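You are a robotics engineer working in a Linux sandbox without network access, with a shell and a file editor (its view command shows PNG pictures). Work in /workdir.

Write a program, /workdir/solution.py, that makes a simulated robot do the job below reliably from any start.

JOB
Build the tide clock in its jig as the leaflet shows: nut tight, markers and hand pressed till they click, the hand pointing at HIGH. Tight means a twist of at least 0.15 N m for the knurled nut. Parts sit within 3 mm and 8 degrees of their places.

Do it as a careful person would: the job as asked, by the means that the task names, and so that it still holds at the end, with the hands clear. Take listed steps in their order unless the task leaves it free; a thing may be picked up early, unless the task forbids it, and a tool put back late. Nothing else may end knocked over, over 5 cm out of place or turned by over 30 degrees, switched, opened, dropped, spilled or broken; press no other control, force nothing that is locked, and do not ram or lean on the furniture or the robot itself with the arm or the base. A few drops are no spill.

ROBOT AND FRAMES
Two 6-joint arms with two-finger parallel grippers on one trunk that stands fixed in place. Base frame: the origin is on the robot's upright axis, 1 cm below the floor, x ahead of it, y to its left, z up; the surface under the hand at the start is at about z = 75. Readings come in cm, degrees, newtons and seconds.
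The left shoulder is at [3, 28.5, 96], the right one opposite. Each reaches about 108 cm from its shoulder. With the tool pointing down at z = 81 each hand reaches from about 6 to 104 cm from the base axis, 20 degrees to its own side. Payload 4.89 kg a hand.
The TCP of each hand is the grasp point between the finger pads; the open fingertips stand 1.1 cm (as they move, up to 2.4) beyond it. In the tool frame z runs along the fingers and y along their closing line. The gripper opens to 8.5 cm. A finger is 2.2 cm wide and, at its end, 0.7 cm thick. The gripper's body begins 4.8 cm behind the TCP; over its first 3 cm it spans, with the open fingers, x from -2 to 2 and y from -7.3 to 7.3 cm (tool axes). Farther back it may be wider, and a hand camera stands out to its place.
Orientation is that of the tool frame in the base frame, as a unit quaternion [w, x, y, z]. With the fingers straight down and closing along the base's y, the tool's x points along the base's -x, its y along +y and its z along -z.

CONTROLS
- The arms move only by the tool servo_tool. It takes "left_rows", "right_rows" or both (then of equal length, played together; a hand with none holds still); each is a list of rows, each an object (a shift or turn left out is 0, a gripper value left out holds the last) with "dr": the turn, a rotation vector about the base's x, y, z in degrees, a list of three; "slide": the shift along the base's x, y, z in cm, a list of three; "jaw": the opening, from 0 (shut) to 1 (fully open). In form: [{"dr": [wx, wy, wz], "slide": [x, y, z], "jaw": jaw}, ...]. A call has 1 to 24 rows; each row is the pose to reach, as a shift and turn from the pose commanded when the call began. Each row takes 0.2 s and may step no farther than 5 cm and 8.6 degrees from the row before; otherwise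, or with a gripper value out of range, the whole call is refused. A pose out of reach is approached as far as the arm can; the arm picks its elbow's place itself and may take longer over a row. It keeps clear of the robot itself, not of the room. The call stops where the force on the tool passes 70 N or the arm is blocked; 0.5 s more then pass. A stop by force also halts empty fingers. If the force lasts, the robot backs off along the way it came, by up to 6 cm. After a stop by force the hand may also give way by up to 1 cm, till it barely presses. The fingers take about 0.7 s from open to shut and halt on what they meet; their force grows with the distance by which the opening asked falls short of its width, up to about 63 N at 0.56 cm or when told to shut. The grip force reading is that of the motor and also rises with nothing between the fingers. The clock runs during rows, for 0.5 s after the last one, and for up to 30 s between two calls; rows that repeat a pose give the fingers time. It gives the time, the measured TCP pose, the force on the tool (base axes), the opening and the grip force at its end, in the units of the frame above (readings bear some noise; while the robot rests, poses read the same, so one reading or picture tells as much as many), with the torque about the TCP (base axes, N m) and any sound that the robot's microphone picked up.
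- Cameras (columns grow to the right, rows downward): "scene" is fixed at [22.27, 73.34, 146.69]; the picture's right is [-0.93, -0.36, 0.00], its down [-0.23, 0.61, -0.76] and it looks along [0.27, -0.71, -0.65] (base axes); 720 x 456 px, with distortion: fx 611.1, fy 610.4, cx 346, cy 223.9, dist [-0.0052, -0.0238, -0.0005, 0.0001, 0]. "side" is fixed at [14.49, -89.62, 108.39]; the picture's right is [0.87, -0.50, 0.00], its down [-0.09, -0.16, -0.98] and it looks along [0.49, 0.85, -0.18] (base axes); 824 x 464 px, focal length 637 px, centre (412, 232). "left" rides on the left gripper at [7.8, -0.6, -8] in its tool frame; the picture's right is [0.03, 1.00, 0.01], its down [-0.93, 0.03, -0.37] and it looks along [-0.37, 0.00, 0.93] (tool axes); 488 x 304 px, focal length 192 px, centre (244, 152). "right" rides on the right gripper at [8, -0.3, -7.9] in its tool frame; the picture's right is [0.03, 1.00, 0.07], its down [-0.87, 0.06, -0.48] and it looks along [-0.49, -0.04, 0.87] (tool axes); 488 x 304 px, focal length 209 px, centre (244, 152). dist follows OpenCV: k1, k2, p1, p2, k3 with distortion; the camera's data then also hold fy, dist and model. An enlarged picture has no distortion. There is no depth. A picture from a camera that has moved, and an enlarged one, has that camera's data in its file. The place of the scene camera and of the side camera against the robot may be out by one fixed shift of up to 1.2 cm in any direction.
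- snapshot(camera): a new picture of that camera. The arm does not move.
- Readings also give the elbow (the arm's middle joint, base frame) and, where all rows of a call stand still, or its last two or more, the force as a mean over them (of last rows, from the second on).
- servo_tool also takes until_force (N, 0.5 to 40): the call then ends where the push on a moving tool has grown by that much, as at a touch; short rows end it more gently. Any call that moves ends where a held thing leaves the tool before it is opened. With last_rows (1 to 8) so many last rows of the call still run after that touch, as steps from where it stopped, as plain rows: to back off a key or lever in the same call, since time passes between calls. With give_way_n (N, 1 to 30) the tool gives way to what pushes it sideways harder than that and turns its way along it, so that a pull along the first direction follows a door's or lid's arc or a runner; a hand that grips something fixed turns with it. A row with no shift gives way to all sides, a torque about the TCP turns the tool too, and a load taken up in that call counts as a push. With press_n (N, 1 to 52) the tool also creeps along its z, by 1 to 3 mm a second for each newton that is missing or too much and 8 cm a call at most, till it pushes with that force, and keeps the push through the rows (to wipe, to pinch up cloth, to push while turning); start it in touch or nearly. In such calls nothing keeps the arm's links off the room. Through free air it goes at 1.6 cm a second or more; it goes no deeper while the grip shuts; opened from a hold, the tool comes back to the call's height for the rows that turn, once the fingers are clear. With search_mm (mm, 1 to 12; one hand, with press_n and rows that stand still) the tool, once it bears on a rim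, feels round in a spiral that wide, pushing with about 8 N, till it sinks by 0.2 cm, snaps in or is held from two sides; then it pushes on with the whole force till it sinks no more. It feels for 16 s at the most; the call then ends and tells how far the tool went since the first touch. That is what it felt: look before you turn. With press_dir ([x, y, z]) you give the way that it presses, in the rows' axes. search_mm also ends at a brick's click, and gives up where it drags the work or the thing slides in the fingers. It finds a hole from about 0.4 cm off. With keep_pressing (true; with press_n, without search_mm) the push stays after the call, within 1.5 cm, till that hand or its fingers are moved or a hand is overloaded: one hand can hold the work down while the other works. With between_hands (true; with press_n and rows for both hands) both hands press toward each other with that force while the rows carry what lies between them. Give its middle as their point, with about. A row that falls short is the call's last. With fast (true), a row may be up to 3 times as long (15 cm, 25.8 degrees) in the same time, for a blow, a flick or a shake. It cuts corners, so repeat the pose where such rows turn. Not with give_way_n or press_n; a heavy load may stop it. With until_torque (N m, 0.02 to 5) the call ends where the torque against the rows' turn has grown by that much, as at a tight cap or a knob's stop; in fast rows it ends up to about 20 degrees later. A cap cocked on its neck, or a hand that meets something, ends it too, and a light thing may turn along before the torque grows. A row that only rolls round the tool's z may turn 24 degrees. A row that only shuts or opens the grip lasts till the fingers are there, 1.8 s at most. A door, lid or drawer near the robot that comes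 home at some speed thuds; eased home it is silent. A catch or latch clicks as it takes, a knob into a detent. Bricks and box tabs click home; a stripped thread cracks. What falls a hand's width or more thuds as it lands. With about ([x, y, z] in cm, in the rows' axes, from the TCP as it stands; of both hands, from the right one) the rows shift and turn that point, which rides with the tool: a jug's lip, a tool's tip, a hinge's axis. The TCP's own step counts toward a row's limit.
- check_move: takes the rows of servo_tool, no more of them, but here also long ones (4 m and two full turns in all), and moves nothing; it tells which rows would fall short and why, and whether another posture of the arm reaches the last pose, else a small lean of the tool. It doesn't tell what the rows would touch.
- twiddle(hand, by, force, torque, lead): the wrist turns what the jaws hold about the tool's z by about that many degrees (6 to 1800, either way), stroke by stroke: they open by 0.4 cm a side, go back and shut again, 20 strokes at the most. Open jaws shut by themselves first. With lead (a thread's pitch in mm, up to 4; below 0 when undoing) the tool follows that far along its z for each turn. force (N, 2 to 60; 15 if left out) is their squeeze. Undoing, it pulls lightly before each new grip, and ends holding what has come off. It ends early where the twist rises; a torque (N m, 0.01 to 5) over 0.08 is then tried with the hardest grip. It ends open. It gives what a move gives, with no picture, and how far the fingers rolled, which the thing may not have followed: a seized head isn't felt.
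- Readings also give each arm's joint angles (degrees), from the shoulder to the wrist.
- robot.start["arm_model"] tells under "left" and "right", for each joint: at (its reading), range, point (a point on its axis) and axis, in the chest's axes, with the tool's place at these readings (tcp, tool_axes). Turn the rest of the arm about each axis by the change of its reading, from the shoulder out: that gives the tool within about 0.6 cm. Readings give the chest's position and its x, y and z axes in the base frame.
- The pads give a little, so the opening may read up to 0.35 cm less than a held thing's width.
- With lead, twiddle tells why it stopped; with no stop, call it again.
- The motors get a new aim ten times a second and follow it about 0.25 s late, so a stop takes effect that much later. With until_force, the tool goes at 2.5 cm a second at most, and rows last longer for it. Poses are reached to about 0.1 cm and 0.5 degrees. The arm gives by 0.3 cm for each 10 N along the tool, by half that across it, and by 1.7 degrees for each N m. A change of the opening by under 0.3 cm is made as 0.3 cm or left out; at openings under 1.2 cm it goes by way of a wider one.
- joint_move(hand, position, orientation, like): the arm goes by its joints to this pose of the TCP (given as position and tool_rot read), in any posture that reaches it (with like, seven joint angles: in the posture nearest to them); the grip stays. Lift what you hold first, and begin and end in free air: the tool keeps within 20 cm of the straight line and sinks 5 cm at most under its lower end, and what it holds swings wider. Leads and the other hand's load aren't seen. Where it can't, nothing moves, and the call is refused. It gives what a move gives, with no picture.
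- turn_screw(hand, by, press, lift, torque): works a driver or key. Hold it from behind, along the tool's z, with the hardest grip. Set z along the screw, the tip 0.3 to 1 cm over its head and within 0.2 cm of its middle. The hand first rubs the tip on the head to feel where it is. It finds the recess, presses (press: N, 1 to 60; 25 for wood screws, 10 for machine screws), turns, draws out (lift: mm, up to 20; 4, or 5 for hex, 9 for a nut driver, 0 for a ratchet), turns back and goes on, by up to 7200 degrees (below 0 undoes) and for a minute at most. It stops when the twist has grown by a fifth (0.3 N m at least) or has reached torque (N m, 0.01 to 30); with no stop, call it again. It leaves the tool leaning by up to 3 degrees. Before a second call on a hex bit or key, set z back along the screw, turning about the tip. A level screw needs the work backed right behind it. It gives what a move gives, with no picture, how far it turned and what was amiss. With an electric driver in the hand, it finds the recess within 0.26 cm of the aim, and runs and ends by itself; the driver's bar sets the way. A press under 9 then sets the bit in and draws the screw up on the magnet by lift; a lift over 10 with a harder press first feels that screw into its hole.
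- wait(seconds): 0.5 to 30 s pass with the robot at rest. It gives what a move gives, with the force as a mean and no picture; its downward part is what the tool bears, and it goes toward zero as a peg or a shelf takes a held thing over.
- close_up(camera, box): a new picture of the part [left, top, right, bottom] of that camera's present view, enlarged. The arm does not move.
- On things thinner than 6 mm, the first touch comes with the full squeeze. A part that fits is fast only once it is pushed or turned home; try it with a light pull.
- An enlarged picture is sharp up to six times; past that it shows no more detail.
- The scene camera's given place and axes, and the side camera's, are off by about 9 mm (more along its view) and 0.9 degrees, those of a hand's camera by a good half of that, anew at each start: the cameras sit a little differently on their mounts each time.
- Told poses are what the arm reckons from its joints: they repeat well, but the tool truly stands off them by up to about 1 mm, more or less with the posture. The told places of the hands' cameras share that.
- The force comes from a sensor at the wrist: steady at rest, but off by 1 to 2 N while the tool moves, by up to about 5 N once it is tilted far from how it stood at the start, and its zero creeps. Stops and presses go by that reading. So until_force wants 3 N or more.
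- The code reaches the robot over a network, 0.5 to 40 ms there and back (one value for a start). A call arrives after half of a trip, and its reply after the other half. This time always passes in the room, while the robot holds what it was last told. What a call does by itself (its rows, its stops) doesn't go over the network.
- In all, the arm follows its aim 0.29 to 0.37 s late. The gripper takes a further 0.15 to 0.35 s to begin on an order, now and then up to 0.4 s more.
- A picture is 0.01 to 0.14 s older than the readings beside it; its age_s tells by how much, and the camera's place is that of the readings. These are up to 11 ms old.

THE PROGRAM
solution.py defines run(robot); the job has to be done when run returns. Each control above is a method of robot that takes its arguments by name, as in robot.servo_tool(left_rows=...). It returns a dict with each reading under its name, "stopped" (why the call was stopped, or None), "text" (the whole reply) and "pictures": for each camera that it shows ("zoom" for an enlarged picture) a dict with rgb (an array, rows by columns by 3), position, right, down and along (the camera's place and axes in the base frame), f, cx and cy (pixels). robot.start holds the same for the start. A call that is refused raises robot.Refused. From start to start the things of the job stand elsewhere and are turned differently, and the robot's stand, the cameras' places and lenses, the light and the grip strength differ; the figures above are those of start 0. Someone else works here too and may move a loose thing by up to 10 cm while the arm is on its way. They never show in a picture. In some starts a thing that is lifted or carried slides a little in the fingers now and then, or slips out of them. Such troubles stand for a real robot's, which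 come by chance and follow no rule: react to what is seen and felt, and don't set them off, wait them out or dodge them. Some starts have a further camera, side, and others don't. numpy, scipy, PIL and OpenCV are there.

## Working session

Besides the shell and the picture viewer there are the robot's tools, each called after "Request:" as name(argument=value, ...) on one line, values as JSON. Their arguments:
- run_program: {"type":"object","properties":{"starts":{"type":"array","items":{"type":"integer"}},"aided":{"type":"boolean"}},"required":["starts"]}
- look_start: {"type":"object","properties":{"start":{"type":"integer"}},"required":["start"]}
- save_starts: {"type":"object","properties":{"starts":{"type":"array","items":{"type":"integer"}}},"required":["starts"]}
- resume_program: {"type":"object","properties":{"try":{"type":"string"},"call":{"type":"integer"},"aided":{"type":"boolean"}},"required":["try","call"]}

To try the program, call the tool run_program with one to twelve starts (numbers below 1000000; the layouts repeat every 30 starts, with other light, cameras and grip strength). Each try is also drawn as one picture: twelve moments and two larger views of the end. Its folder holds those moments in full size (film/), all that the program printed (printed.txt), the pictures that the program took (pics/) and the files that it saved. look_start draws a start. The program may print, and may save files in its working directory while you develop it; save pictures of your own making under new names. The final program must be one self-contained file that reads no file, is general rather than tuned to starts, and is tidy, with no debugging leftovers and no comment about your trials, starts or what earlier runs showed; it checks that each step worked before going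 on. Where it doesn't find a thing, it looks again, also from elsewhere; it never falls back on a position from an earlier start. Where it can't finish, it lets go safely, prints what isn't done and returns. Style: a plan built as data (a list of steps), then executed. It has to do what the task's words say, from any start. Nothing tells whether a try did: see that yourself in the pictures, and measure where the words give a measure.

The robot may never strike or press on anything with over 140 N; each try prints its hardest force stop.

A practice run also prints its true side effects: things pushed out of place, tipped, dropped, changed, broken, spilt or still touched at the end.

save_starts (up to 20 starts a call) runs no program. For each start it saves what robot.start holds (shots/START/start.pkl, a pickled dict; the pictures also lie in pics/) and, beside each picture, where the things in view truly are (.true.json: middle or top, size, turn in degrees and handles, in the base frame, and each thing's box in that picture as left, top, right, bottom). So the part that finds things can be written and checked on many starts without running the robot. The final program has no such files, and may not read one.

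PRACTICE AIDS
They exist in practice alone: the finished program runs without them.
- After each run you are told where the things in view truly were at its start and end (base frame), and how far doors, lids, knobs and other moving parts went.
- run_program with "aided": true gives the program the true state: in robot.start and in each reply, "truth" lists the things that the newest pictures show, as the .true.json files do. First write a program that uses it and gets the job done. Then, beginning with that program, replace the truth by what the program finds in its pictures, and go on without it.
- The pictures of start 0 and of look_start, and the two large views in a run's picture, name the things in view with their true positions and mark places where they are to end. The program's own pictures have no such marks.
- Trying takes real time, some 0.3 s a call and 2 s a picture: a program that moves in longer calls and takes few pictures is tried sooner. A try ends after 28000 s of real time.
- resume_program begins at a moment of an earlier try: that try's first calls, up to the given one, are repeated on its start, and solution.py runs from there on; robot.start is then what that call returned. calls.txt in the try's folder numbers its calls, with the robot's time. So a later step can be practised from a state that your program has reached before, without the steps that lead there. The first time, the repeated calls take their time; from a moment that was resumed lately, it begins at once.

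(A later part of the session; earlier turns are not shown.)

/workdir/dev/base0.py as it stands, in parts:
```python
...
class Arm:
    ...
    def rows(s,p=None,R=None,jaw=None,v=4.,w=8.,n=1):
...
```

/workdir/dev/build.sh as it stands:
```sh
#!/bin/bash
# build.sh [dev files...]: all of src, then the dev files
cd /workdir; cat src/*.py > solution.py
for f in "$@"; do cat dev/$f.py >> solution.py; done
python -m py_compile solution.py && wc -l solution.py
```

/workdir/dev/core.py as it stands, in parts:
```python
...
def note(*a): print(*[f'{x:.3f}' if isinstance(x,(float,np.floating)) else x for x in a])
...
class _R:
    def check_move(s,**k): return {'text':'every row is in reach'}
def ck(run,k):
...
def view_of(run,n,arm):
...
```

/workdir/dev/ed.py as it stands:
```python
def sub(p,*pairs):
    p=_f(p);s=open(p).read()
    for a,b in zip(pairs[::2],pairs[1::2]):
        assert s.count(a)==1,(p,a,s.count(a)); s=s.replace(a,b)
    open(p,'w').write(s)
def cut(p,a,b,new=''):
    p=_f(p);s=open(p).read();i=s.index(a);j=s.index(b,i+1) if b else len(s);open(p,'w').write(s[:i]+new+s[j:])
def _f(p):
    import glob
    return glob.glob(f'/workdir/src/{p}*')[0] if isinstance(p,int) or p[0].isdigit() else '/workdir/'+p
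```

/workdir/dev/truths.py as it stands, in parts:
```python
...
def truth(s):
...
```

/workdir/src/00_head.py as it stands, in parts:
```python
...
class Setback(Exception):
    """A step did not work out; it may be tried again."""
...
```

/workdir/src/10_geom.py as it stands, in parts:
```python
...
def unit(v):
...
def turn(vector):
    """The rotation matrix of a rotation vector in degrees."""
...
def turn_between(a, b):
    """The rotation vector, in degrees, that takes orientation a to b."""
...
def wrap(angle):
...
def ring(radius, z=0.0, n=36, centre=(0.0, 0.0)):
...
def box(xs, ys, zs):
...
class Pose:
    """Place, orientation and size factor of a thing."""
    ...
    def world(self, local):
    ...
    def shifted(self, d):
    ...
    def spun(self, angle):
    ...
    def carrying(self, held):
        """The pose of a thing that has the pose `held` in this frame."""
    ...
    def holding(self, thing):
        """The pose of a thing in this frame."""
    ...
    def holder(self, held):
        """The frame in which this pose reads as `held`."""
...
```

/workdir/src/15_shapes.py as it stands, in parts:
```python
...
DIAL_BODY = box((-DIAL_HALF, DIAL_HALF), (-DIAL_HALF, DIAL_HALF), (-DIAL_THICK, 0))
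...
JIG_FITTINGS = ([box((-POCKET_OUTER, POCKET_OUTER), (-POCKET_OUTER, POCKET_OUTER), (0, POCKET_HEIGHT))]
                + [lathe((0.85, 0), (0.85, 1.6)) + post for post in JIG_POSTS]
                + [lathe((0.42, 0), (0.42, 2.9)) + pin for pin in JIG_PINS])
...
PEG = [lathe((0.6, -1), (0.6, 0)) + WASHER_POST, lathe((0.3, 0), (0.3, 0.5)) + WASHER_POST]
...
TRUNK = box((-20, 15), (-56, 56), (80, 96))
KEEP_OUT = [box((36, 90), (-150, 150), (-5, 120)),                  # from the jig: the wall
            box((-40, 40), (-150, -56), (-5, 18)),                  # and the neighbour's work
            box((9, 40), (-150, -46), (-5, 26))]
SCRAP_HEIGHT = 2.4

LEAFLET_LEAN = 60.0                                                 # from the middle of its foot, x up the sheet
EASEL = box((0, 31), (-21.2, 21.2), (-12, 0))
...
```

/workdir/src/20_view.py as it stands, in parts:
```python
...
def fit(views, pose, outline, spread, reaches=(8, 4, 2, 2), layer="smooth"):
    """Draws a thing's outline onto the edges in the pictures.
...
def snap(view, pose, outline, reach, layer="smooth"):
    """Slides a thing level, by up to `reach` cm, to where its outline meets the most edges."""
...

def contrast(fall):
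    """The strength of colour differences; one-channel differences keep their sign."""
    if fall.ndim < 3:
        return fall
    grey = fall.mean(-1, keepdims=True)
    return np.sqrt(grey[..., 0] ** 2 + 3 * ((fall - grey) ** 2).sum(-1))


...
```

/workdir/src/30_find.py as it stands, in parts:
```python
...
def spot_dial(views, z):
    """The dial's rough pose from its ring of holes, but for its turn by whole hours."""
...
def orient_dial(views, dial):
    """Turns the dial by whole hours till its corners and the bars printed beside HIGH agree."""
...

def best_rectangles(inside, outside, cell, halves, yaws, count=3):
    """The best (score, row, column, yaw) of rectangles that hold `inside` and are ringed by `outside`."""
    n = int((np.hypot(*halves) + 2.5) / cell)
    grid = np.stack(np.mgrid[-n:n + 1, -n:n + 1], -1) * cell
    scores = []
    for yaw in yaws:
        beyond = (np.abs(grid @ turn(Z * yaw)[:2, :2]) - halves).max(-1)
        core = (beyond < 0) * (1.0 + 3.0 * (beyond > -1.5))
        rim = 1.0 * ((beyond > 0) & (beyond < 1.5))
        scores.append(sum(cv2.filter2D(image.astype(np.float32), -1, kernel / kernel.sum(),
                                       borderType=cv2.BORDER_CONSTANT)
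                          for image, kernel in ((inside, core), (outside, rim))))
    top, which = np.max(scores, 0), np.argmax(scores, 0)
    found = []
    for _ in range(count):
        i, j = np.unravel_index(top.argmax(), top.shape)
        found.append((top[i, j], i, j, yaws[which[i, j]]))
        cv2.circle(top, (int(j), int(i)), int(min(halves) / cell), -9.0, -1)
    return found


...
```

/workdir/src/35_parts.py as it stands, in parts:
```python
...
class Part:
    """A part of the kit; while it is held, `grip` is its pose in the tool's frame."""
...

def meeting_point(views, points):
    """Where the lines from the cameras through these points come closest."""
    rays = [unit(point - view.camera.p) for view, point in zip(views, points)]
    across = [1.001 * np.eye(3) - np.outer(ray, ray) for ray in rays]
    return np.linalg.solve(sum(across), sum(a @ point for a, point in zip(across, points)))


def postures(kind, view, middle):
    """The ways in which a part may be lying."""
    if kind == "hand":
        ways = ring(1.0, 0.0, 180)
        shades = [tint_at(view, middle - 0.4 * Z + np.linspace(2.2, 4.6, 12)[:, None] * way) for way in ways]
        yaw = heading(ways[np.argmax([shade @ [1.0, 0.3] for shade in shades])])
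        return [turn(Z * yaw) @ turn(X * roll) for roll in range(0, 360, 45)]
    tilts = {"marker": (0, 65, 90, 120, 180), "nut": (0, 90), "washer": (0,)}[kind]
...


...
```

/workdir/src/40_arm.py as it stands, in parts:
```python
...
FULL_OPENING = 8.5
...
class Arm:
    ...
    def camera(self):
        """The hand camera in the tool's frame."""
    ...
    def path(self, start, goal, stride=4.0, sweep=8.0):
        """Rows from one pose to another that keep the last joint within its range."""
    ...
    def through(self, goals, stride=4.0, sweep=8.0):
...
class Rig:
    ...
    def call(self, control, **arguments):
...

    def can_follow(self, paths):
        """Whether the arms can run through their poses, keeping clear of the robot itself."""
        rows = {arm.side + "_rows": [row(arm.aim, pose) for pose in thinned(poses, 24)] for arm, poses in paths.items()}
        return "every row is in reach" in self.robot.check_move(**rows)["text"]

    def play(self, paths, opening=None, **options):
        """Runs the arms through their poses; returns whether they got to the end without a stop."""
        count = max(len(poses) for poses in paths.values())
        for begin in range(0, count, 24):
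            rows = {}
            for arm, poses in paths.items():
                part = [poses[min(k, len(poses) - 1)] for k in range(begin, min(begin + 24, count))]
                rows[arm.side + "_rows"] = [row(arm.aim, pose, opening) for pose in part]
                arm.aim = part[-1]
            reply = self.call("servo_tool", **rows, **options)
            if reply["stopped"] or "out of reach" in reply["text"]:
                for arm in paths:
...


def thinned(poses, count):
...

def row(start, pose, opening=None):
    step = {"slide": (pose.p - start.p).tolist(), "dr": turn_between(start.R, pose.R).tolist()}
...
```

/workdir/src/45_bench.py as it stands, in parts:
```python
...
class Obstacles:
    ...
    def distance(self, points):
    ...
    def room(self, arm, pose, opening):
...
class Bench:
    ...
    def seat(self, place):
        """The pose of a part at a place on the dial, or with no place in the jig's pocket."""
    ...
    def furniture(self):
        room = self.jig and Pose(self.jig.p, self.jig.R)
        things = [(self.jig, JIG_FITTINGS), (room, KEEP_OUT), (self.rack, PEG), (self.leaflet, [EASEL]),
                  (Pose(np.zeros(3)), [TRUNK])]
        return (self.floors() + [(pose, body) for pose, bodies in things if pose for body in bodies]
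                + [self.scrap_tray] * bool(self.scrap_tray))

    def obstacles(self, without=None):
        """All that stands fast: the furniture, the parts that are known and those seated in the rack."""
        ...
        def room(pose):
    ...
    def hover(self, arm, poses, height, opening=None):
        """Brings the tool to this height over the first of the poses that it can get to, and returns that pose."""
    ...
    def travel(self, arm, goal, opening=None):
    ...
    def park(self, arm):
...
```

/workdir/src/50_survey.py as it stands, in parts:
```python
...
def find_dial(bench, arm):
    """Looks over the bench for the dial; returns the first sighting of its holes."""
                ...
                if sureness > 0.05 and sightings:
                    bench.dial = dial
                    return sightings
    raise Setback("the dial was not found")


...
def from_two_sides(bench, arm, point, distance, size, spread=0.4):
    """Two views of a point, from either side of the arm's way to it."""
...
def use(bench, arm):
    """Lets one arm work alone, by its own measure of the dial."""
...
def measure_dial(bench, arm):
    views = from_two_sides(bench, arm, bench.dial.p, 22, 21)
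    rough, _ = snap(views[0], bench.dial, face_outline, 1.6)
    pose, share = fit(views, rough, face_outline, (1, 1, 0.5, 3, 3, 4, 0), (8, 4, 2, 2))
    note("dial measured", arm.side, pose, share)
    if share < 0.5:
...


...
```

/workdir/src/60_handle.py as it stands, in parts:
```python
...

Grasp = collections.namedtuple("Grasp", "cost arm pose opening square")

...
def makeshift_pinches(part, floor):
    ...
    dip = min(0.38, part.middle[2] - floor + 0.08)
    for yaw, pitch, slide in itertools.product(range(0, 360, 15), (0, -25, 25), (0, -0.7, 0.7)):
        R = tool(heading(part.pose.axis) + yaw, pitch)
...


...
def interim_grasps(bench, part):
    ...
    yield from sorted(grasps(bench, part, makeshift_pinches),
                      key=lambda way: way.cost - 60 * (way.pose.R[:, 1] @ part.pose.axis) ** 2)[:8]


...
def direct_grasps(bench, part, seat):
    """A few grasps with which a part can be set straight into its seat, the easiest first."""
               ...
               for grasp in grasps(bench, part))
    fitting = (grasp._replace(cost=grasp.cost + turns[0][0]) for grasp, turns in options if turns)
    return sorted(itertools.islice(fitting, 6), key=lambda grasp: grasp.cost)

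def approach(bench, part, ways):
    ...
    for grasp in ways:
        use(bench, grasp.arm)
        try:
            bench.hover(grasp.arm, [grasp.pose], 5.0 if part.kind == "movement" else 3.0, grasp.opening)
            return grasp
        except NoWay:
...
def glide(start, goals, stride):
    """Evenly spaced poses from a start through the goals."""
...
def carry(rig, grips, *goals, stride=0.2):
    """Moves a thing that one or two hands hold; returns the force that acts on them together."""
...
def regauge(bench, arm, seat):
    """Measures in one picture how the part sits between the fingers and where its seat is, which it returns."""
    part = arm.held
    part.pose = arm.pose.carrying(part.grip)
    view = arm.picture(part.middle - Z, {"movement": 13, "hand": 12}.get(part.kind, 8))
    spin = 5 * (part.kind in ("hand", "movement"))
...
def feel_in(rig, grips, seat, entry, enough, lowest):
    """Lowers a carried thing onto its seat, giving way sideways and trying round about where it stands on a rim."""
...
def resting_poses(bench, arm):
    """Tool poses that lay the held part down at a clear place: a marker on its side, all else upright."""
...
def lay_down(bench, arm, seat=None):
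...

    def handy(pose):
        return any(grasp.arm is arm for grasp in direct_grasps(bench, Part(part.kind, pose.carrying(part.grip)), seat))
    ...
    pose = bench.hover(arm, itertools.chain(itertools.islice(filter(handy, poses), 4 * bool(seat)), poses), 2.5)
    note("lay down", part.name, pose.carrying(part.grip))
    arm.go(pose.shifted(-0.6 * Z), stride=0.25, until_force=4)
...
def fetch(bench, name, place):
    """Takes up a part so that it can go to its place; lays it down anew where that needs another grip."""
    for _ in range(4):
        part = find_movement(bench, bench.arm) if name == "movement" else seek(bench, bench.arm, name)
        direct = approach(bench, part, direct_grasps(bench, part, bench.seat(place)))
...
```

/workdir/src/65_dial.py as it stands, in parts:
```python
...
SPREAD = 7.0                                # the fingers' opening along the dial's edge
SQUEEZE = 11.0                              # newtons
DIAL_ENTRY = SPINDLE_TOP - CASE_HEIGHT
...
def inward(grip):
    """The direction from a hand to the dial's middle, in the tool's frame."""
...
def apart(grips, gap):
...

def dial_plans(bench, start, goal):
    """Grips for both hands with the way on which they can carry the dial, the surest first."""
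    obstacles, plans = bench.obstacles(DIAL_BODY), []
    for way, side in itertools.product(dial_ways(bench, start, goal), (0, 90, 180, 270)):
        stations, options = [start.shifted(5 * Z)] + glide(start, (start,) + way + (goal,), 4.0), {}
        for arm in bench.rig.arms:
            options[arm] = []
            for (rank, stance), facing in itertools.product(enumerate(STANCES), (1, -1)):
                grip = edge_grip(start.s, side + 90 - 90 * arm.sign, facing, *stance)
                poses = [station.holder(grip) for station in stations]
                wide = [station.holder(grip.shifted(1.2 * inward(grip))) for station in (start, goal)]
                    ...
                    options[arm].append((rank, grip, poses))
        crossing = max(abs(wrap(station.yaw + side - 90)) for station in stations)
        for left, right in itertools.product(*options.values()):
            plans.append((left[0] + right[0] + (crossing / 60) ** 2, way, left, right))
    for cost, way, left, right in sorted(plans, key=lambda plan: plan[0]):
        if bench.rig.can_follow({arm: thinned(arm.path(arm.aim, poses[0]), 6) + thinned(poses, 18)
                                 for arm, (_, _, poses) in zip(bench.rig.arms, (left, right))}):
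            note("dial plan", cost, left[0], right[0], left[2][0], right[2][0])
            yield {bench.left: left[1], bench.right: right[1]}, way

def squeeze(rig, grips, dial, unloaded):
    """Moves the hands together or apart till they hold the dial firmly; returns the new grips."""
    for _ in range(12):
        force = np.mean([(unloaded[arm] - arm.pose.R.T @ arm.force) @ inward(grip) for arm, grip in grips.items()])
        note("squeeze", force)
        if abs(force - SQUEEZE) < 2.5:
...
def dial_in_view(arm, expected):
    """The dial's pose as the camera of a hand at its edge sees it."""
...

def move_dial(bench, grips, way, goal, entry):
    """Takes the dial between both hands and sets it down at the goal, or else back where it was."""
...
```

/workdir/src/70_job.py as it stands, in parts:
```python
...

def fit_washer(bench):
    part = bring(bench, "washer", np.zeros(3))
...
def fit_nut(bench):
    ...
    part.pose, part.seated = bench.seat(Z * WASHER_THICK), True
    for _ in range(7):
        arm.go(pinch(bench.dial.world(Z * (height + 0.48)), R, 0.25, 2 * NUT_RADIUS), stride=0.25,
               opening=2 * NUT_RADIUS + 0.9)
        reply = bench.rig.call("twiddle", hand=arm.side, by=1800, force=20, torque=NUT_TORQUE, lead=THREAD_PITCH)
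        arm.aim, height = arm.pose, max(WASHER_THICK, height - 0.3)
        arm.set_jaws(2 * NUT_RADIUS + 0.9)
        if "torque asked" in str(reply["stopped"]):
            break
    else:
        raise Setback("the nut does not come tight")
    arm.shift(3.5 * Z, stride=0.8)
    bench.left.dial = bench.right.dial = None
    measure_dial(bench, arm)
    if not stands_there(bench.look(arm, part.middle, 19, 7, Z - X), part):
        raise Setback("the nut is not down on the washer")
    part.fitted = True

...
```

```bash
cd /workdir/dev && python - <<'EOF'
from ed import *
cut(40,'def row(start',None,'''def rows(start, poses, opening=None):
    """Poses as shifts and turns from a start; the turns run on past half a circle."""
    found, last = [], np.zeros(3)
    for pose in poses:
        angle = turn_between(start.R, pose.R)
        last = min(angle, angle - 360 * unit(angle), key=lambda way: norm(way - last))
        found.append({"slide": (pose.p - start.p).tolist(), "dr": last.tolist()})
        if opening is not None:
            found[-1]["jaw"] = float(np.clip(opening / FULL_OPENING, 0, 1))
    return found


''')
cut(40,'    def can_follow','            if reply["stopped"]','''    def can_follow(self, paths):
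        """Whether the arms can run through their poses, keeping clear of the robot itself."""
        orders = {arm.side + "_rows": rows(arm.aim, thinned(poses, 24)) for arm, poses in paths.items()}
        return "every row is in reach" in self.robot.check_move(**orders)["text"]

    def play(self, paths, opening=None, **options):
        """Runs the arms through their poses; returns whether they got to the end without a stop."""
        count = max(len(poses) for poses in paths.values())
        for begin in range(0, count, 22):
            orders = {}
            for arm, poses in paths.items():
                part = [poses[min(k, len(poses) - 1)] for k in range(begin, min(begin + 22, count))]
                orders[arm.side + "_rows"] = rows(arm.aim, part, opening)
                arm.aim = part[-1]
            reply = self.call("servo_tool", **orders, **options)
''')
sub(15,'''            box((-40, 40), (-150, -56), (-5, 18)),                  # and the neighbour's work
            box((9, 40), (-150, -46), (-5, 26))]
''','''            box((-40, 40), (-150, -56), (-5, 18))]                  # and the neighbour's work
NEIGHBOURS_EASEL = np.array([10.0, -68.0, -1.0])
''')
sub(45,'''        things = [(self.jig, JIG_FITTINGS), (room, KEEP_OUT), (self.rack, PEG), (self.leaflet, [EASEL]),
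                  (Pose(np.zeros(3)), [TRUNK])]
''','''        easel = room and room.carrying(Pose(NEIGHBOURS_EASEL, turn(-LEAFLET_LEAN * Y)))
        things = [(self.jig, JIG_FITTINGS), (room, KEEP_OUT), (self.rack, PEG), (self.leaflet, [EASEL]),
                  (easel, [EASEL]), (Pose(np.zeros(3)), [TRUNK])]
''')
sub(60,'''(0, -25, 25), (0, -0.7, 0.7)):''','''SLIGHT_PITCHES + (45,), (0, -0.7, 0.7)):''',
'''Grasp = collections.namedtuple("Grasp", "cost arm pose opening square")''',
'''Grasp = collections.namedtuple("Grasp", "cost arm pose opening square onward", defaults=[None])''',
'''    fitting = (grasp._replace(cost=grasp.cost + turns[0][0]) for grasp, turns in options if turns)
''','''    fitting = (grasp._replace(cost=grasp.cost + turns[0][0] + 20 / len(turns),
                              onward=seat.spun(turns[0][1]).holder(grasp.pose.holding(part.pose)))
               for grasp, turns in options if turns)
''',
'''        use(bench, grasp.arm)
        try:
            bench.hover(grasp.arm, [grasp.pose], 5.0 if part.kind == "movement" else 3.0, grasp.opening)
''','''        arm = grasp.arm
        use(bench, arm)
        if grasp.onward and not bench.rig.can_follow({arm: arm.through((grasp.onward.shifted(10 * Z), grasp.onward))}):
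            continue
        try:
            bench.hover(arm, [grasp.pose], 5.0 if part.kind == "movement" else 3.0, grasp.opening)
''',
'''                      key=lambda way: way.cost - 60 * (way.pose.R[:, 1] @ part.pose.axis) ** 2)[:8]''',
'''                      key=lambda way: way.cost - 60 * (way.pose.R[:, 1] @ part.pose.axis) ** 2 - way.pose.tilt / 3)[:8]''')
cut(60,'    def handy(pose):','    note("lay down"','''    poses, scores = list(itertools.islice(resting_poses(bench, arm), 48)), []
    for pose in poses * bool(seat):
        ways = direct_grasps(bench, Part(part.kind, pose.carrying(part.grip)), seat)
        scores.append((sum(1.0 if way.arm is arm else 0.2 for way in ways), pose))
        if scores[-1][0] >= 3:
            break
    pose = bench.hover(arm, [pose for _, pose in sorted(scores, key=lambda entry: -entry[0])[:3]] + poses, 2.5)
''')
sub(60,'''    part = arm.held

    poses, scores''','''    part = arm.held
    poses, scores''')
# ---- dial
sub(65,'''def dial_plans(bench, start, goal):
    """Grips for both hands with the way on which they can carry the dial, the surest first."""''','''def dial_plans(bench, start, goal, limit):
    """Grips for both hands with the way on which they can carry the dial, the surest first.

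    The line between the hands turns by no more than `limit` degrees from straight across.
    """''',
'''        stations, options = [start.shifted(5 * Z)] + glide(start, (start,) + way + (goal,), 4.0), {}
''','''        stations, options = [start.shifted(5 * Z)] + glide(start, (start,) + way + (goal,), 4.0), {}
        crossing = max(abs(wrap(station.yaw + side - 90)) for station in stations)
        corners = np.vstack([station.world(DIAL_BODY) for station in glide(way[0], way, 4.0)])
        if crossing > limit or obstacles.distance(corners).min() < 0.5:
            continue
''',
'''        crossing = max(abs(wrap(station.yaw + side - 90)) for station in stations)
        for left, right''','''        for left, right''',
'''        if bench.rig.can_follow({arm: thinned(arm.path(arm.aim, poses[0]), 6) + thinned(poses, 18)
                                 for arm, (_, _, poses) in zip(bench.rig.arms, (left, right))}):
''','''        if all(bench.rig.can_follow({arm: thinned(arm.path(arm.aim, poses[0]), 6) + thinned(poses[phase::3], 18)
                                     for arm, (_, _, poses) in zip(bench.rig.arms, (left, right))})
               for phase in range(3)):
''',
'''def squeeze(''','''def next_dial_move(bench, seat):
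    """Grips, way and goal for the dial: its seat, or first a turn on the spot where the arms would cross too far."""
    dial = bench.dial
    angle = wrap(seat.yaw - dial.yaw)
    for to_seat, on_the_spot in ((110, 55), (140, 100), (180, 180)):
        turns = [(dial.spun(step * np.sign(angle)), on_the_spot) for step in np.arange(abs(angle), 15, -10)]
        for goal, limit in [(seat, to_seat)] + turns:
            for grips, way in dial_plans(bench, dial, goal, limit):
                return grips, way, goal, DIAL_ENTRY if goal is seat else 0.5
    raise Setback("the hands cannot both get at the dial")


def squeeze(''')
cut(65,'def move_dial',None,'''def flank_dial(bench, grips):
    """Lowers the hands on either side of the dial."""
    wide = {arm: bench.dial.holder(grip) for arm, grip in apart(grips, 1.2).items()}
    for arm, pose in wide.items():
        bench.travel(arm, pose.shifted(5 * Z), SPREAD)
    if norm(dial_in_view(bench.left, bench.dial).p - bench.dial.p) > 0.4:
        raise Setback("the dial has been moved")
    if not bench.rig.play({arm: glide(arm.aim, (pose,), 0.4) for arm, pose in wide.items()}, until_force=5):
        raise Setback("the fingers met something beside the dial")


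def move_dial(bench, grips, way, goal, entry):
    """Takes the dial between both hands and sets it down at the goal, or else back where it was."""
    rig, start, passed = bench.rig, bench.dial, []
    flank_dial(bench, grips)
    unloaded = {arm: arm.pose.R.T @ arm.force for arm in grips}
    bench.left.dial = bench.right.dial = None
    try:
        rig.play({arm: glide(arm.aim, (start.holder(grip),), 0.25) for arm, grip in grips.items()})
        grips = squeeze(rig, grips, start, unloaded)
        for corner in way:
            carry(rig, grips, corner, stride=0.8)
            passed.append(corner)
            grips = squeeze(rig, grips, corner, unloaded)
        seen = dial_in_view(bench.left, way[-1])
        grips = {arm: arm.aim.holding(seen) for arm in grips}
        if not feel_in(rig, grips, goal, entry, 0.4, -0.3):
            raise Setback("the dial did not go into its place")
        bench.dial = goal
    except Setback:
        if passed and squeezing_force(grips, unloaded) > SQUEEZE / 3:
            carry(rig, grips, *passed[::-1], stride=0.8)
            feel_in(rig, grips, start, 0.5, np.inf, -0.3)
        raise
    finally:
        aside = {arm: arm.aim.shifted(-1.3 * arm.aim.R @ inward(grip)) for arm, grip in grips.items()}
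        rig.play({arm: glide(arm.aim, (pose, pose.shifted(6 * Z)), 0.5) for arm, pose in aside.items()})


''')
sub(65,'''def squeeze(''','''def squeezing_force(grips, unloaded):
    return np.mean([(unloaded[arm] - arm.pose.R.T @ arm.force) @ inward(grip) for arm, grip in grips.items()])


def squeeze(''','''        force = np.mean([(unloaded[arm] - arm.pose.R.T @ arm.force) @ inward(grip) for arm, grip in grips.items()])
''','''        force = squeezing_force(grips, unloaded)
''')
cut(70,'    for _ in range(4):\n        bench.park','def fit_washer','''    for _ in range(7):
        bench.park(bench.right)
        bench.arm = bench.left
        try:
            measure_dial(bench, bench.left)
        except Setback:
            find_dial(bench, bench.left)
            measure_dial(bench, bench.left)
        note("dial off", seat.holding(bench.dial))
        if norm(bench.dial.p - seat.p) < 0.3 and norm(turn_between(bench.dial.R, seat.R)) < 2.5:
            return
        move_dial(bench, *next_dial_move(bench, seat))
    raise Setback("the dial does not lie in the jig")


''')
sub(50,'''    views = from_two_sides(bench, arm, bench.dial.p, 22, 21)
    rough, _ = snap(views[0], bench.dial, face_outline, 1.6)
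    pose, share = fit(views, rough, face_outline, (1, 1, 0.5, 3, 3, 4, 0), (8, 4, 2, 2))
''','''    pose, share = fit_dial_face(from_two_sides(bench, arm, bench.dial.p, 22, 21), bench.dial)
''','''                    bench.dial = dial
                    return sightings
''','''                    nearer = bench.scale / dial.s if arm.calibrated else 1.0
                    bench.dial = Pose(near.camera.p + nearer * (dial.p - near.camera.p), dial.R, nearer * dial.s)
                    return sightings
''')
sub(30,'''def best_rectangles(''','''def fit_dial_face(views, dial):
    """The dial's pose near a guess, however it leans, and the share of its outline that is seen."""
    middle = meeting_point(views, [snap(view, dial, face_outline, 1.6)[0].p for view in views])
    fits = []
    for lean in np.vstack([np.zeros(3), ring(7, 0, 6), ring(15, 0, 12)]):
        guess = Pose(middle, turn(lean) @ dial.R, dial.s)
        fits.append(fit(views, guess, face_outline, (1, 1, 0.5, 3, 3, 4, 0), (8, 6, 4, 2, 2)))
        if fits[-1][1] > 0.65:
            break
    return max(fits, key=lambda found: found[1])


def best_rectangles(''')
s=open('/workdir/src/35_parts.py').read();i=s.index('def meeting_point');j=s.index('def postures');mp=s[i:j]
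open('/workdir/src/35_parts.py','w').write(s[:i]+s[j:])
sub(20,'def contrast(',mp+'def contrast(')
EOF
cat > h7.py <<'EOF'
from util import *
from core import *
b=ck('020.36',1);arm=b.left;r='020.36'
near=view_of(r,124,arm);d=spot_dial([near],79.56);d,su=orient_dial([near],d);k=b.scale/d.s
d=Pose(near.camera.p+k*(d.p-near.camera.p),d.R,b.scale);print(d)
vs=[view_of(r,n,arm) for n in (127,130)]
print(fit_dial_face(vs,d))
print(fit_dial_face(vs,Pose(d.p+[.5,.5,-1],turn([12,-5,2])@d.R,d.s)))
print(fit_dial_face([view_of(r,n,arm) for n in (107,110)],b.dial))
print(fit_dial_face([view_of(r,n,arm) for n in (82,85)],b.dial))
from truths import truth
print([(s,int(wrap([t for t in truth(s) if t['name']=='tide dial'][0]['yaw']+90))) for s in range(30)])
EOF
python h7.py; ./build.sh trace full a2
```

```text
<[50.45  1.73 81.12] yaw-45.5 tilt0.0>
(<[50.44  1.62 81.89] yaw-46.1 tilt9.2>, np.float64(0.9796195652173914))
(<[50.44  1.62 81.89] yaw-46.1 tilt9.2>, np.float64(0.9836734693877551))
(<[52.39 20.04 79.31] yaw173.8 tilt10.9>, np.float64(0.13002680965147453))
(<[51.48 19.79 80.39] yaw177.8 tilt0.3>, np.float64(0.990578734858681))
[(0, 76), (1, 105), (2, 40), (3, -1), (4, 49), (5, 4), (6, 178), (7, 8), (8, 0), (9, 111), (10, -82), (11, -82), (12, 82), (13, 16), (14, 158), (15, 7), (16, 28), (17, -136), (18, -98), (19, -86), (20, -5), (21, 142), (22, 81), (23, 30), (24, -86), (25, 101), (26, -63), (27, -80), (28, -180), (29, -31)]
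2222 solution.py
```

Request:
run_program(starts=[61,65,66,37,38,39,40,41])

```text
start 61: the program ran to its end; ended at 1053 s after 675 calls; force stops 0; side effects: none; picture: runs/021_start61/film.png
truly, at the start (base frame, cm): clock movement middle [43.2, 17.7, 77.5], turned 84.0 degrees; tide dial middle [64.6, 22.9, 79.9], turned 15.0 degrees; dial washer middle [47.7, -17.5, 76.5], turned -27.0 degrees; sea glass marker middle [58.2, -18.5, 76.8], turned 119.0 degrees; sea glass marker middle [53.3, -17.8, 76.8], turned -180.0 degrees; sea glass marker middle [73.6, -36.8, 75.8], turned 80.0 degrees; sea glass marker middle [56.9, -40.6, 75.8], turned -168.0 degrees; sea glass marker middle [71.0, -25.7, 75.8], turned -71.0 degrees; sea glass marker middle [56.9, -27.8, 76.8], turned 133.0 degrees; sea glass marker middle [62.5, -23.8, 76.8], turned 156.0 degrees; sea glass marker middle [57.6, -23.1, 76.8], turned 77.0 degrees; sea glass marker middle [73.3, -9.3, 75.8], turned -31.0 degrees; sea glass marker middle [52.7, -22.5, 76.8], turned -9.0 degrees; sea glass marker middle [52.1, -27.1, 76.8], turned -129.0 degrees; sea glass marker middle [83.6, -30.6, 75.8], turned 43.0 degrees; knurled nut middle [47.3, -21.2, 75.8], turned -8.0 degrees
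truly, at the end (base frame, cm): clock movement middle [61.8, -2.6, 78.8], turned -93.0 degrees; tide dial middle [60.5, -2.6, 78.5], turned -92.0 degrees; dial washer middle [60.5, -2.6, 79.3], turned 49.0 degrees; sea glass marker middle [67.9, -2.9, 79.4], turned 117.0 degrees; sea glass marker middle [66.8, -6.5, 79.4], turned -166.0 degrees; sea glass marker middle [56.6, -8.8, 79.4], turned -142.0 degrees; sea glass marker middle [60.8, 4.8, 79.4], turned -163.0 degrees; sea glass marker middle [54.0, -6.0, 79.4], turned -148.0 degrees; sea glass marker middle [64.0, -9.1, 79.4], turned 132.0 degrees; sea glass marker middle [53.2, -2.3, 79.4], turned -176.0 degrees; sea glass marker middle [57.1, 4.0, 79.4], turned 105.0 degrees; sea glass marker middle [64.5, 3.7, 79.4], turned -107.0 degrees; sea glass marker middle [60.3, -10.0, 79.4], turned -26.0 degrees; sea glass marker middle [54.3, 1.3, 79.4], turned -86.0 degrees; sea glass marker middle [67.1, 0.9, 79.4], turned 152.0 degrees; knurled nut middle [60.5, -2.6, 79.9], turned 5.0 degrees
DONE

start 65: the program ran to its end; ended at 1102 s after 661 calls; force stops 0; side effects: none; picture: runs/021_start65/film.png
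truly, at the start (base frame, cm): clock movement middle [35.0, 14.9, 77.3], turned -20.0 degrees; tide dial middle [49.6, 14.7, 79.7], turned -86.0 degrees; dial washer middle [37.9, -24.5, 76.3], turned 165.0 degrees; sea glass marker middle [42.0, -38.3, 76.6], turned 35.0 degrees; sea glass marker middle [47.3, -34.3, 76.6], turned 70.0 degrees; sea glass marker middle [60.7, -38.1, 75.6], turned 113.0 degrees; sea glass marker middle [43.5, -24.7, 76.6], turned -21.0 degrees; sea glass marker middle [47.8, -29.8, 76.6], turned -124.0 degrees; sea glass marker middle [58.7, -17.0, 75.6], turned -32.0 degrees; sea glass marker middle [43.0, -29.2, 76.6], turned 174.0 degrees; sea glass marker middle [61.2, -34.0, 75.6], turned -54.0 degrees; sea glass marker middle [45.7, -21.7, 75.6], turned -97.0 degrees; sea glass marker middle [52.5, -30.3, 76.6], turned 154.0 degrees; sea glass marker middle [42.5, -33.8, 76.6], turned -8.0 degrees; sea glass marker middle [51.1, -46.1, 75.6], turned -172.0 degrees; knurled nut middle [30.5, -21.5, 75.2], turned -12.0 degrees
truly, at the end (base frame, cm): clock movement middle [48.1, -8.0, 78.5], turned -93.0 degrees; tide dial middle [46.9, -7.9, 78.3], turned -93.0 degrees; dial washer middle [46.9, -7.9, 79.0], turned -168.0 degrees; sea glass marker middle [54.0, -8.2, 79.1], turned 62.0 degrees; sea glass marker middle [52.9, -11.7, 79.1], turned 38.0 degrees; sea glass marker middle [43.0, -13.9, 79.1], turned 129.0 degrees; sea glass marker middle [46.5, -15.0, 79.1], turned -8.0 degrees; sea glass marker middle [50.2, -14.2, 79.1], turned -66.0 degrees; sea glass marker middle [40.5, -11.2, 79.1], turned 86.0 degrees; sea glass marker middle [39.7, -7.5, 79.1], turned -174.0 degrees; sea glass marker middle [53.2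, -4.6, 79.1], turned -33.0 degrees; sea glass marker middle [50.7, -1.8, 79.1], turned 178.0 degrees; sea glass marker middle [47.2, -0.7, 79.1], turned 166.0 degrees; sea glass marker middle [40.8, -4.0, 79.1], turned 65.0 degrees; sea glass marker middle [43.6, -1.5, 79.1], turned -134.0 degrees; knurled nut middle [46.8, -7.9, 79.6], turned -136.0 degrees
DONE

start 66: the program ran to its end; ended at 1090 s after 648 calls; force stops 0; side effects: none; picture: runs/021_start66/film.png
truly, at the start (base frame, cm): clock movement middle [35.3, 21.2, 77.5], turned -67.0 degrees; tide dial middle [51.5, 19.8, 79.8], turned 88.0 degrees; dial washer middle [42.2, -24.5, 76.5], turned -161.0 degrees; sea glass marker middle [54.6, -31.3, 76.8], turned -123.0 degrees; sea glass marker middle [38.2, -4.8, 75.8], turned 171.0 degrees; sea glass marker middle [57.6, -45.1, 75.8], turned -5.0 degrees; sea glass marker middle [50.7, -36.9, 76.8], turned -68.0 degrees; sea glass marker middle [52.6, -22.0, 76.8], turned -164.0 degrees; sea glass marker middle [57.5, -21.0, 76.8], turned -82.0 degrees; sea glass marker middle [53.6, -26.6, 76.8], turned 178.0 degrees; sea glass marker middle [59.4, -30.3, 76.8], turned 177.0 degrees; sea glass marker middle [49.7, -32.3, 76.8], turned 48.0 degrees; sea glass marker middle [65.3, -24.7, 75.8], turned -30.0 degrees; sea glass marker middle [48.8, -27.7, 76.8], turned 78.0 degrees; sea glass marker middle [52.6, -42.5, 75.8], turned -102.0 degrees; knurled nut middle [32.5, -12.8, 75.4], turned -154.0 degrees
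truly, at the end (base frame, cm): clock movement middle [52.9, -4.7, 78.8], turned -90.0 degrees; tide dial middle [51.6, -4.7, 78.5], turned -89.0 degrees; dial washer middle [51.5, -4.7, 79.3], turned -131.0 degrees; sea glass marker middle [59.0, -4.6, 79.4], turned -77.0 degrees; sea glass marker middle [47.9, -11.2, 79.4], turned -130.0 degrees; sea glass marker middle [45.2, -8.5, 79.4], turned 114.0 degrees; sea glass marker middle [51.7, -12.1, 79.4], turned -22.0 degrees; sea glass marker middle [58.0, -8.4, 79.4], turned -133.0 degrees; sea glass marker middle [55.3, -11.1, 79.4], turned -66.0 degrees; sea glass marker middle [44.2, -4.8, 79.4], turned -122.0 degrees; sea glass marker middle [55.2, 1.7, 79.4], turned -167.0 degrees; sea glass marker middle [47.8, 1.6, 79.4], turned 79.0 degrees; sea glass marker middle [51.5, 2.7, 79.4], turned 54.0 degrees; sea glass marker middle [45.1, -1.1, 79.4], turned 153.0 degrees; sea glass marker middle [57.9, -1.0, 79.4], turned 138.0 degrees; knurled nut middle [51.6, -4.8, 79.9], turned 94.0 degrees
DONE

start 37: the program ran to its end; ended at 1037 s after 660 calls; force stops 0; side effects: none; picture: runs/021_start37/film.png
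truly, at the start (base frame, cm): clock movement middle [39.1, 25.0, 76.1], turned 143.0 degrees; tide dial middle [58.6, 32.5, 78.4], turned -82.0 degrees; dial washer middle [49.2, -8.7, 75.1], turned -8.0 degrees; sea glass marker middle [60.9, -16.2, 75.4], turned 132.0 degrees; sea glass marker middle [61.5, -20.9, 75.4], turned -4.0 degrees; sea glass marker middle [71.0, -26.5, 74.3], turned 137.0 degrees; sea glass marker middle [59.7, -6.9, 75.4], turned -10.0 degrees; sea glass marker middle [56.7, -21.5, 75.4], turned 138.0 degrees; sea glass marker middle [72.2, 5.5, 74.4], turned 47.0 degrees; sea glass marker middle [54.9, -7.6, 75.4], turned 70.0 degrees; sea glass marker middle [73.6, -12.2, 74.4], turned 176.0 degrees; sea glass marker middle [60.3, -11.6, 75.4], turned 79.0 degrees; sea glass marker middle [68.9, -11.6, 74.4], turned 64.0 degrees; sea glass marker middle [56.1, -16.8, 75.4], turned -51.0 degrees; sea glass marker middle [55.5, -12.2, 75.4], turned 1.0 degrees; knurled nut middle [48.0, -12.0, 74.4], turned 48.0 degrees
truly, at the end (base frame, cm): clock movement middle [59.7, 10.6, 77.3], turned -85.0 degrees; tide dial middle [58.4, 10.5, 77.1], turned -85.0 degrees; dial washer middle [58.5, 10.5, 77.8], turned -5.0 degrees; sea glass marker middle [65.7, 11.1, 77.9], turned 121.0 degrees; sea glass marker middle [62.6, 4.5, 77.9], turned 16.0 degrees; sea glass marker middle [52.3, 6.3, 77.9], turned 88.0 degrees; sea glass marker middle [59.0, 3.2, 77.9], turned -20.0 degrees; sea glass marker middle [65.0, 7.4, 77.9], turned 143.0 degrees; sea glass marker middle [55.2, 3.9, 77.9], turned -162.0 degrees; sea glass marker middle [51.1, 9.9, 77.9], turned 59.0 degrees; sea glass marker middle [64.4, 14.7, 77.9], turned -103.0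 degrees; sea glass marker middle [61.5, 17.1, 77.9], turned 85.0 degrees; sea glass marker middle [57.8, 17.8, 77.9], turned -161.0 degrees; sea glass marker middle [54.2, 16.6, 77.9], turned -31.0 degrees; sea glass marker middle [51.8, 13.7, 77.9], turned 6.0 degrees; knurled nut middle [58.5, 10.5, 78.4], turned -97.0 degrees
DONE

start 38: the program ran to its end; ended at 1090 s after 697 calls; force stops 0; side effects: none; picture: runs/021_start38/film.png
truly, at the start (base frame, cm): clock movement middle [37.4, 5.8, 75.8], turned 124.0 degrees; tide dial middle [53.6, 13.6, 78.4], turned -90.0 degrees; dial washer middle [45.7, -24.1, 74.8], turned -11.0 degrees; sea glass marker middle [56.3, -27.7, 75.1], turned -58.0 degrees; sea glass marker middle [51.6, -28.0, 75.1], turned -80.0 degrees; sea glass marker middle [52.1, -37.1, 75.1], turned 55.0 degrees; sea glass marker middle [56.9, -36.9, 75.1], turned -149.0 degrees; sea glass marker middle [73.6, -34.2, 74.2], turned -160.0 degrees; sea glass marker middle [56.1, -23.1, 75.1], turned 7.0 degrees; sea glass marker middle [56.6, -32.3, 75.1], turned 163.0 degrees; sea glass marker middle [51.8, -32.6, 75.1], turned 46.0 degrees; sea glass marker middle [63.8, -19.0, 74.2], turned 150.0 degrees; sea glass marker middle [68.8, -32.3, 74.2], turned 149.0 degrees; sea glass marker middle [45.5, -17.7, 74.4], turned -97.0 degrees; sea glass marker middle [69.7, -40.1, 74.2], turned 6.0 degrees; knurled nut middle [46.6, -27.4, 74.2], turned 49.0 degrees
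truly, at the end (base frame, cm): clock movement middle [55.7, -6.1, 77.1], turned -93.0 degrees; tide dial middle [54.4, -6.0, 76.8], turned -92.0 degrees; dial washer middle [54.5, -6.0, 77.5], turned 45.0 degrees; sea glass marker middle [61.6, -6.3, 77.6], turned -1.0 degrees; sea glass marker middle [60.5, -9.8, 77.6], turned 9.0 degrees; sea glass marker middle [57.8, -12.3, 77.6], turned 129.0 degrees; sea glass marker middle [54.2, -13.2, 77.6], turned -106.0 degrees; sea glass marker middle [48.1, -9.4, 77.6], turned 149.0 degrees; sea glass marker middle [50.6, -12.1, 77.6], turned 20.0 degrees; sea glass marker middle [47.3, -5.7, 77.6], turned -169.0 degrees; sea glass marker middle [48.4, -2.2, 77.6], turned 104.0 degrees; sea glass marker middle [51.1, 0.4, 77.6], turned 150.0 degrees; sea glass marker middle [54.7, 1.2, 77.6], turned 173.0 degrees; sea glass marker middle [58.3, 0.1, 77.6], turned -90.0 degrees; sea glass marker middle [60.8, -2.6, 77.6], turned 142.0 degrees; knurled nut middle [54.5, -6.0, 78.1], turned -144.0 degrees
press the aqua marker in at 8 o'clock: the fingers met something beside the aqua marker
DONE

start 39: the program ran to its end; ended at 1042 s after 658 calls; force stops 0; side effects: none; picture: runs/021_start39/film.png
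truly, at the start (base frame, cm): clock movement middle [37.7, 16.9, 75.6], turned -130.0 degrees; tide dial middle [57.7, 18.2, 78.1], turned 21.0 degrees; dial washer middle [46.6, -14.3, 74.6], turned 174.0 degrees; sea glass marker middle [50.2, -20.2, 74.9], turned -10.0 degrees; sea glass marker middle [48.5, -24.4, 74.9], turned -135.0 degrees; sea glass marker middle [51.9, -39.5, 74.0], turned -71.0 degrees; sea glass marker middle [61.6, -34.9, 74.0], turned 101.0 degrees; sea glass marker middle [69.5, -30.4, 74.0], turned -96.0 degrees; sea glass marker middle [51.8, -16.1, 74.9], turned -72.0 degrees; sea glass marker middle [54.5, -21.9, 74.9], turned -131.0 degrees; sea glass marker middle [58.8, -23.6, 74.9], turned -174.0 degrees; sea glass marker middle [52.9, -26.1, 74.9], turned -60.0 degrees; sea glass marker middle [56.1, -17.8, 74.9], turned -127.0 degrees; sea glass marker middle [60.5, -19.5, 74.9], turned 82.0 degrees; sea glass marker middle [66.2, -38.1, 73.9], turned -108.0 degrees; knurled nut middle [44.1, -23.7, 74.0], turned -90.0 degrees
truly, at the end (base frame, cm): clock movement middle [55.8, 1.0, 76.8], turned -94.0 degrees; tide dial middle [54.6, 1.1, 76.5], turned -94.0 degrees; dial washer middle [54.5, 1.1, 77.3], turned -178.0 degrees; sea glass marker middle [61.5, 0.5, 77.3], turned -14.0 degrees; sea glass marker middle [60.3, -2.9, 77.3], turned -93.0 degrees; sea glass marker middle [50.6, -4.7, 77.3], turned -160.0 degrees; sea glass marker middle [55.1, 8.0, 77.3], turned -111.0 degrees; sea glass marker middle [48.3, -1.9, 77.3], turned -6.0 degrees; sea glass marker middle [57.6, -5.2, 77.3], turned -62.0 degrees; sea glass marker middle [47.6, 1.6, 77.3], turned -104.0 degrees; sea glass marker middle [51.5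, 7.4, 77.3], turned -163.0 degrees; sea glass marker middle [48.8, 5.0, 77.3], turned -19.0 degrees; sea glass marker middle [54.0, -5.9, 77.3], turned -115.0 degrees; sea glass marker middle [58.5, 6.8, 77.3], turned 63.0 degrees; sea glass marker middle [60.9, 4.1, 77.3], turned -67.0 degrees; knurled nut middle [54.6, 1.1, 77.8], turned -134.0 degrees
DONE

start 40: the program ran to its end; ended at 1046 s after 665 calls; force stops 0; side effects: none; picture: runs/021_start40/film.png
truly, at the start (base frame, cm): clock movement middle [47.0, 24.9, 76.5], turned -167.0 degrees; tide dial middle [65.1, 28.1, 79.0], turned -172.0 degrees; dial washer middle [49.6, -12.0, 75.6], turned -150.0 degrees; sea glass marker middle [56.7, -19.4, 75.9], turned 69.0 degrees; sea glass marker middle [55.0, -10.6, 75.9], turned 70.0 degrees; sea glass marker middle [57.5, -34.6, 74.9], turned -179.0 degrees; sea glass marker middle [49.9, -31.0, 74.9], turned -39.0 degrees; sea glass marker middle [60.5, -14.1, 75.9], turned -114.0 degrees; sea glass marker middle [61.3, -18.5, 75.9], turned -148.0 degrees; sea glass marker middle [64.2, -8.8, 75.9], turned -93.0 degrees; sea glass marker middle [79.2, -21.3, 74.9], turned 110.0 degrees; sea glass marker middle [59.6, -9.7, 75.9], turned -22.0 degrees; sea glass marker middle [73.4, -20.7, 74.9], turned 71.0 degrees; sea glass marker middle [55.9, -15.0, 75.9], turned 168.0 degrees; sea glass marker middle [73.6, -25.2, 74.9], turned 158.0 degrees; knurled nut middle [52.4, -17.1, 74.9], turned -156.0 degrees
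truly, at the end (base frame, cm): clock movement middle [62.0, 7.9, 77.8], turned -93.0 degrees; tide dial middle [60.7, 8.0, 77.5], turned -93.0 degrees; dial washer middle [60.7, 8.1, 78.2], turned -139.0 degrees; sea glass marker middle [67.8, 7.6, 78.3], turned 127.0 degrees; sea glass marker middle [66.6, 4.1, 78.3], turned 67.0 degrees; sea glass marker middle [54.5, 4.8, 78.3], turned -164.0 degrees; sea glass marker middle [60.3, 1.0, 78.3], turned -152.0 degrees; sea glass marker middle [63.9, 1.7, 78.3], turned -146.0 degrees; sea glass marker middle [56.9, 2.1, 78.3], turned -151.0 degrees; sea glass marker middle [53.7, 8.4, 78.3], turned -66.0 degrees; sea glass marker middle [67.0, 11.2, 78.3], turned -92.0 degrees; sea glass marker middle [57.6, 14.3, 78.3], turned -11.0 degrees; sea glass marker middle [61.1, 15.0, 78.3], turned 101.0 degrees; sea glass marker middle [54.9, 11.9, 78.3], turned -165.0 degrees; sea glass marker middle [64.6, 13.9, 78.3], turned -83.0 degrees; knurled nut middle [60.7, 8.0, 78.8], turned 6.0 degrees
DONE

start 41: the program ran to its end; ended at 1193 s after 743 calls; force stops 0; side effects: reel scrap is still touched; picture: runs/021_start41/film.png
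truly, at the start (base frame, cm): clock movement middle [37.2, 15.6, 77.5], turned 14.0 degrees; tide dial middle [47.4, 36.1, 80.0], turned -172.0 degrees; dial washer middle [45.6, -2.8, 76.5], turned 170.0 degrees; sea glass marker middle [55.6, -1.3, 76.8], turned -167.0 degrees; sea glass marker middle [60.8, -5.2, 76.8], turned 47.0 degrees; sea glass marker middle [67.4, -10.5, 75.9], turned 54.0 degrees; sea glass marker middle [52.5, -15.1, 76.8], turned 73.0 degrees; sea glass marker middle [61.3, -9.6, 76.8], turned -34.0 degrees; sea glass marker middle [56.1, -5.7, 76.8], turned 66.0 degrees; sea glass marker middle [52.0, -10.7, 76.8], turned -47.0 degrees; sea glass marker middle [56.6, -10.2, 76.8], turned -161.0 degrees; sea glass marker middle [67.8, 5.0, 75.9], turned -93.0 degrees; sea glass marker middle [51.5, -6.2, 76.8], turned -84.0 degrees; sea glass marker middle [44.9, 3.7, 75.8], turned -110.0 degrees; sea glass marker middle [74.5, -13.6, 75.9], turned 7.0 degrees; knurled nut middle [46.2, -8.5, 75.9], turned 105.0 degrees
truly, at the end (base frame, cm): clock movement middle [55.2, 17.3, 78.7], turned -84.0 degrees; tide dial middle [54.1, 17.2, 78.4], turned -84.0 degrees; dial washer middle [54.0, 17.2, 79.2], turned -175.0 degrees; sea glass marker middle [61.0, 17.9, 79.2], turned -177.0 degrees; sea glass marker middle [58.2, 11.5, 79.2], turned 38.0 degrees; sea glass marker middle [48.4, 13.1, 79.2], turned -36.0 degrees; sea glass marker middle [53.3, 24.1, 79.2], turned 110.0 degrees; sea glass marker middle [51.2, 10.8, 79.2], turned -27.0 degrees; sea glass marker middle [60.4, 14.3, 79.2], turned 72.0 degrees; sea glass marker middle [47.1, 16.4, 79.2], turned -42.0 degrees; sea glass marker middle [47.7, 20.0, 79.2], turned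 161.0 degrees; sea glass marker middle [59.7, 21.3, 79.2], turned 154.0 degrees; sea glass marker middle [54.8, 10.2, 79.2], turned -93.0 degrees; sea glass marker middle [49.9, 22.8, 79.2], turned -87.0 degrees; sea glass marker middle [56.9, 23.6, 79.2], turned -45.0 degrees; knurled nut middle [54.0, 17.2, 79.7], turned 156.0 degrees
press the hand on, pointing at HIGH: the hand was not gripped
press the hand on, pointing at HIGH: the hand was not gripped
press the hand on, pointing at HIGH: the hand was not gripped
Traceback (most recent call last):
  File "solution.py", line 2218, in run
    persist(b,*step)
    ~~~~~~~^^^^^^^^^
  File "solution.py", line 2139, in persist
    raise Setback("could not " + title)
<run_path>.Setback: could not press the hand on, pointing at HIGH
```

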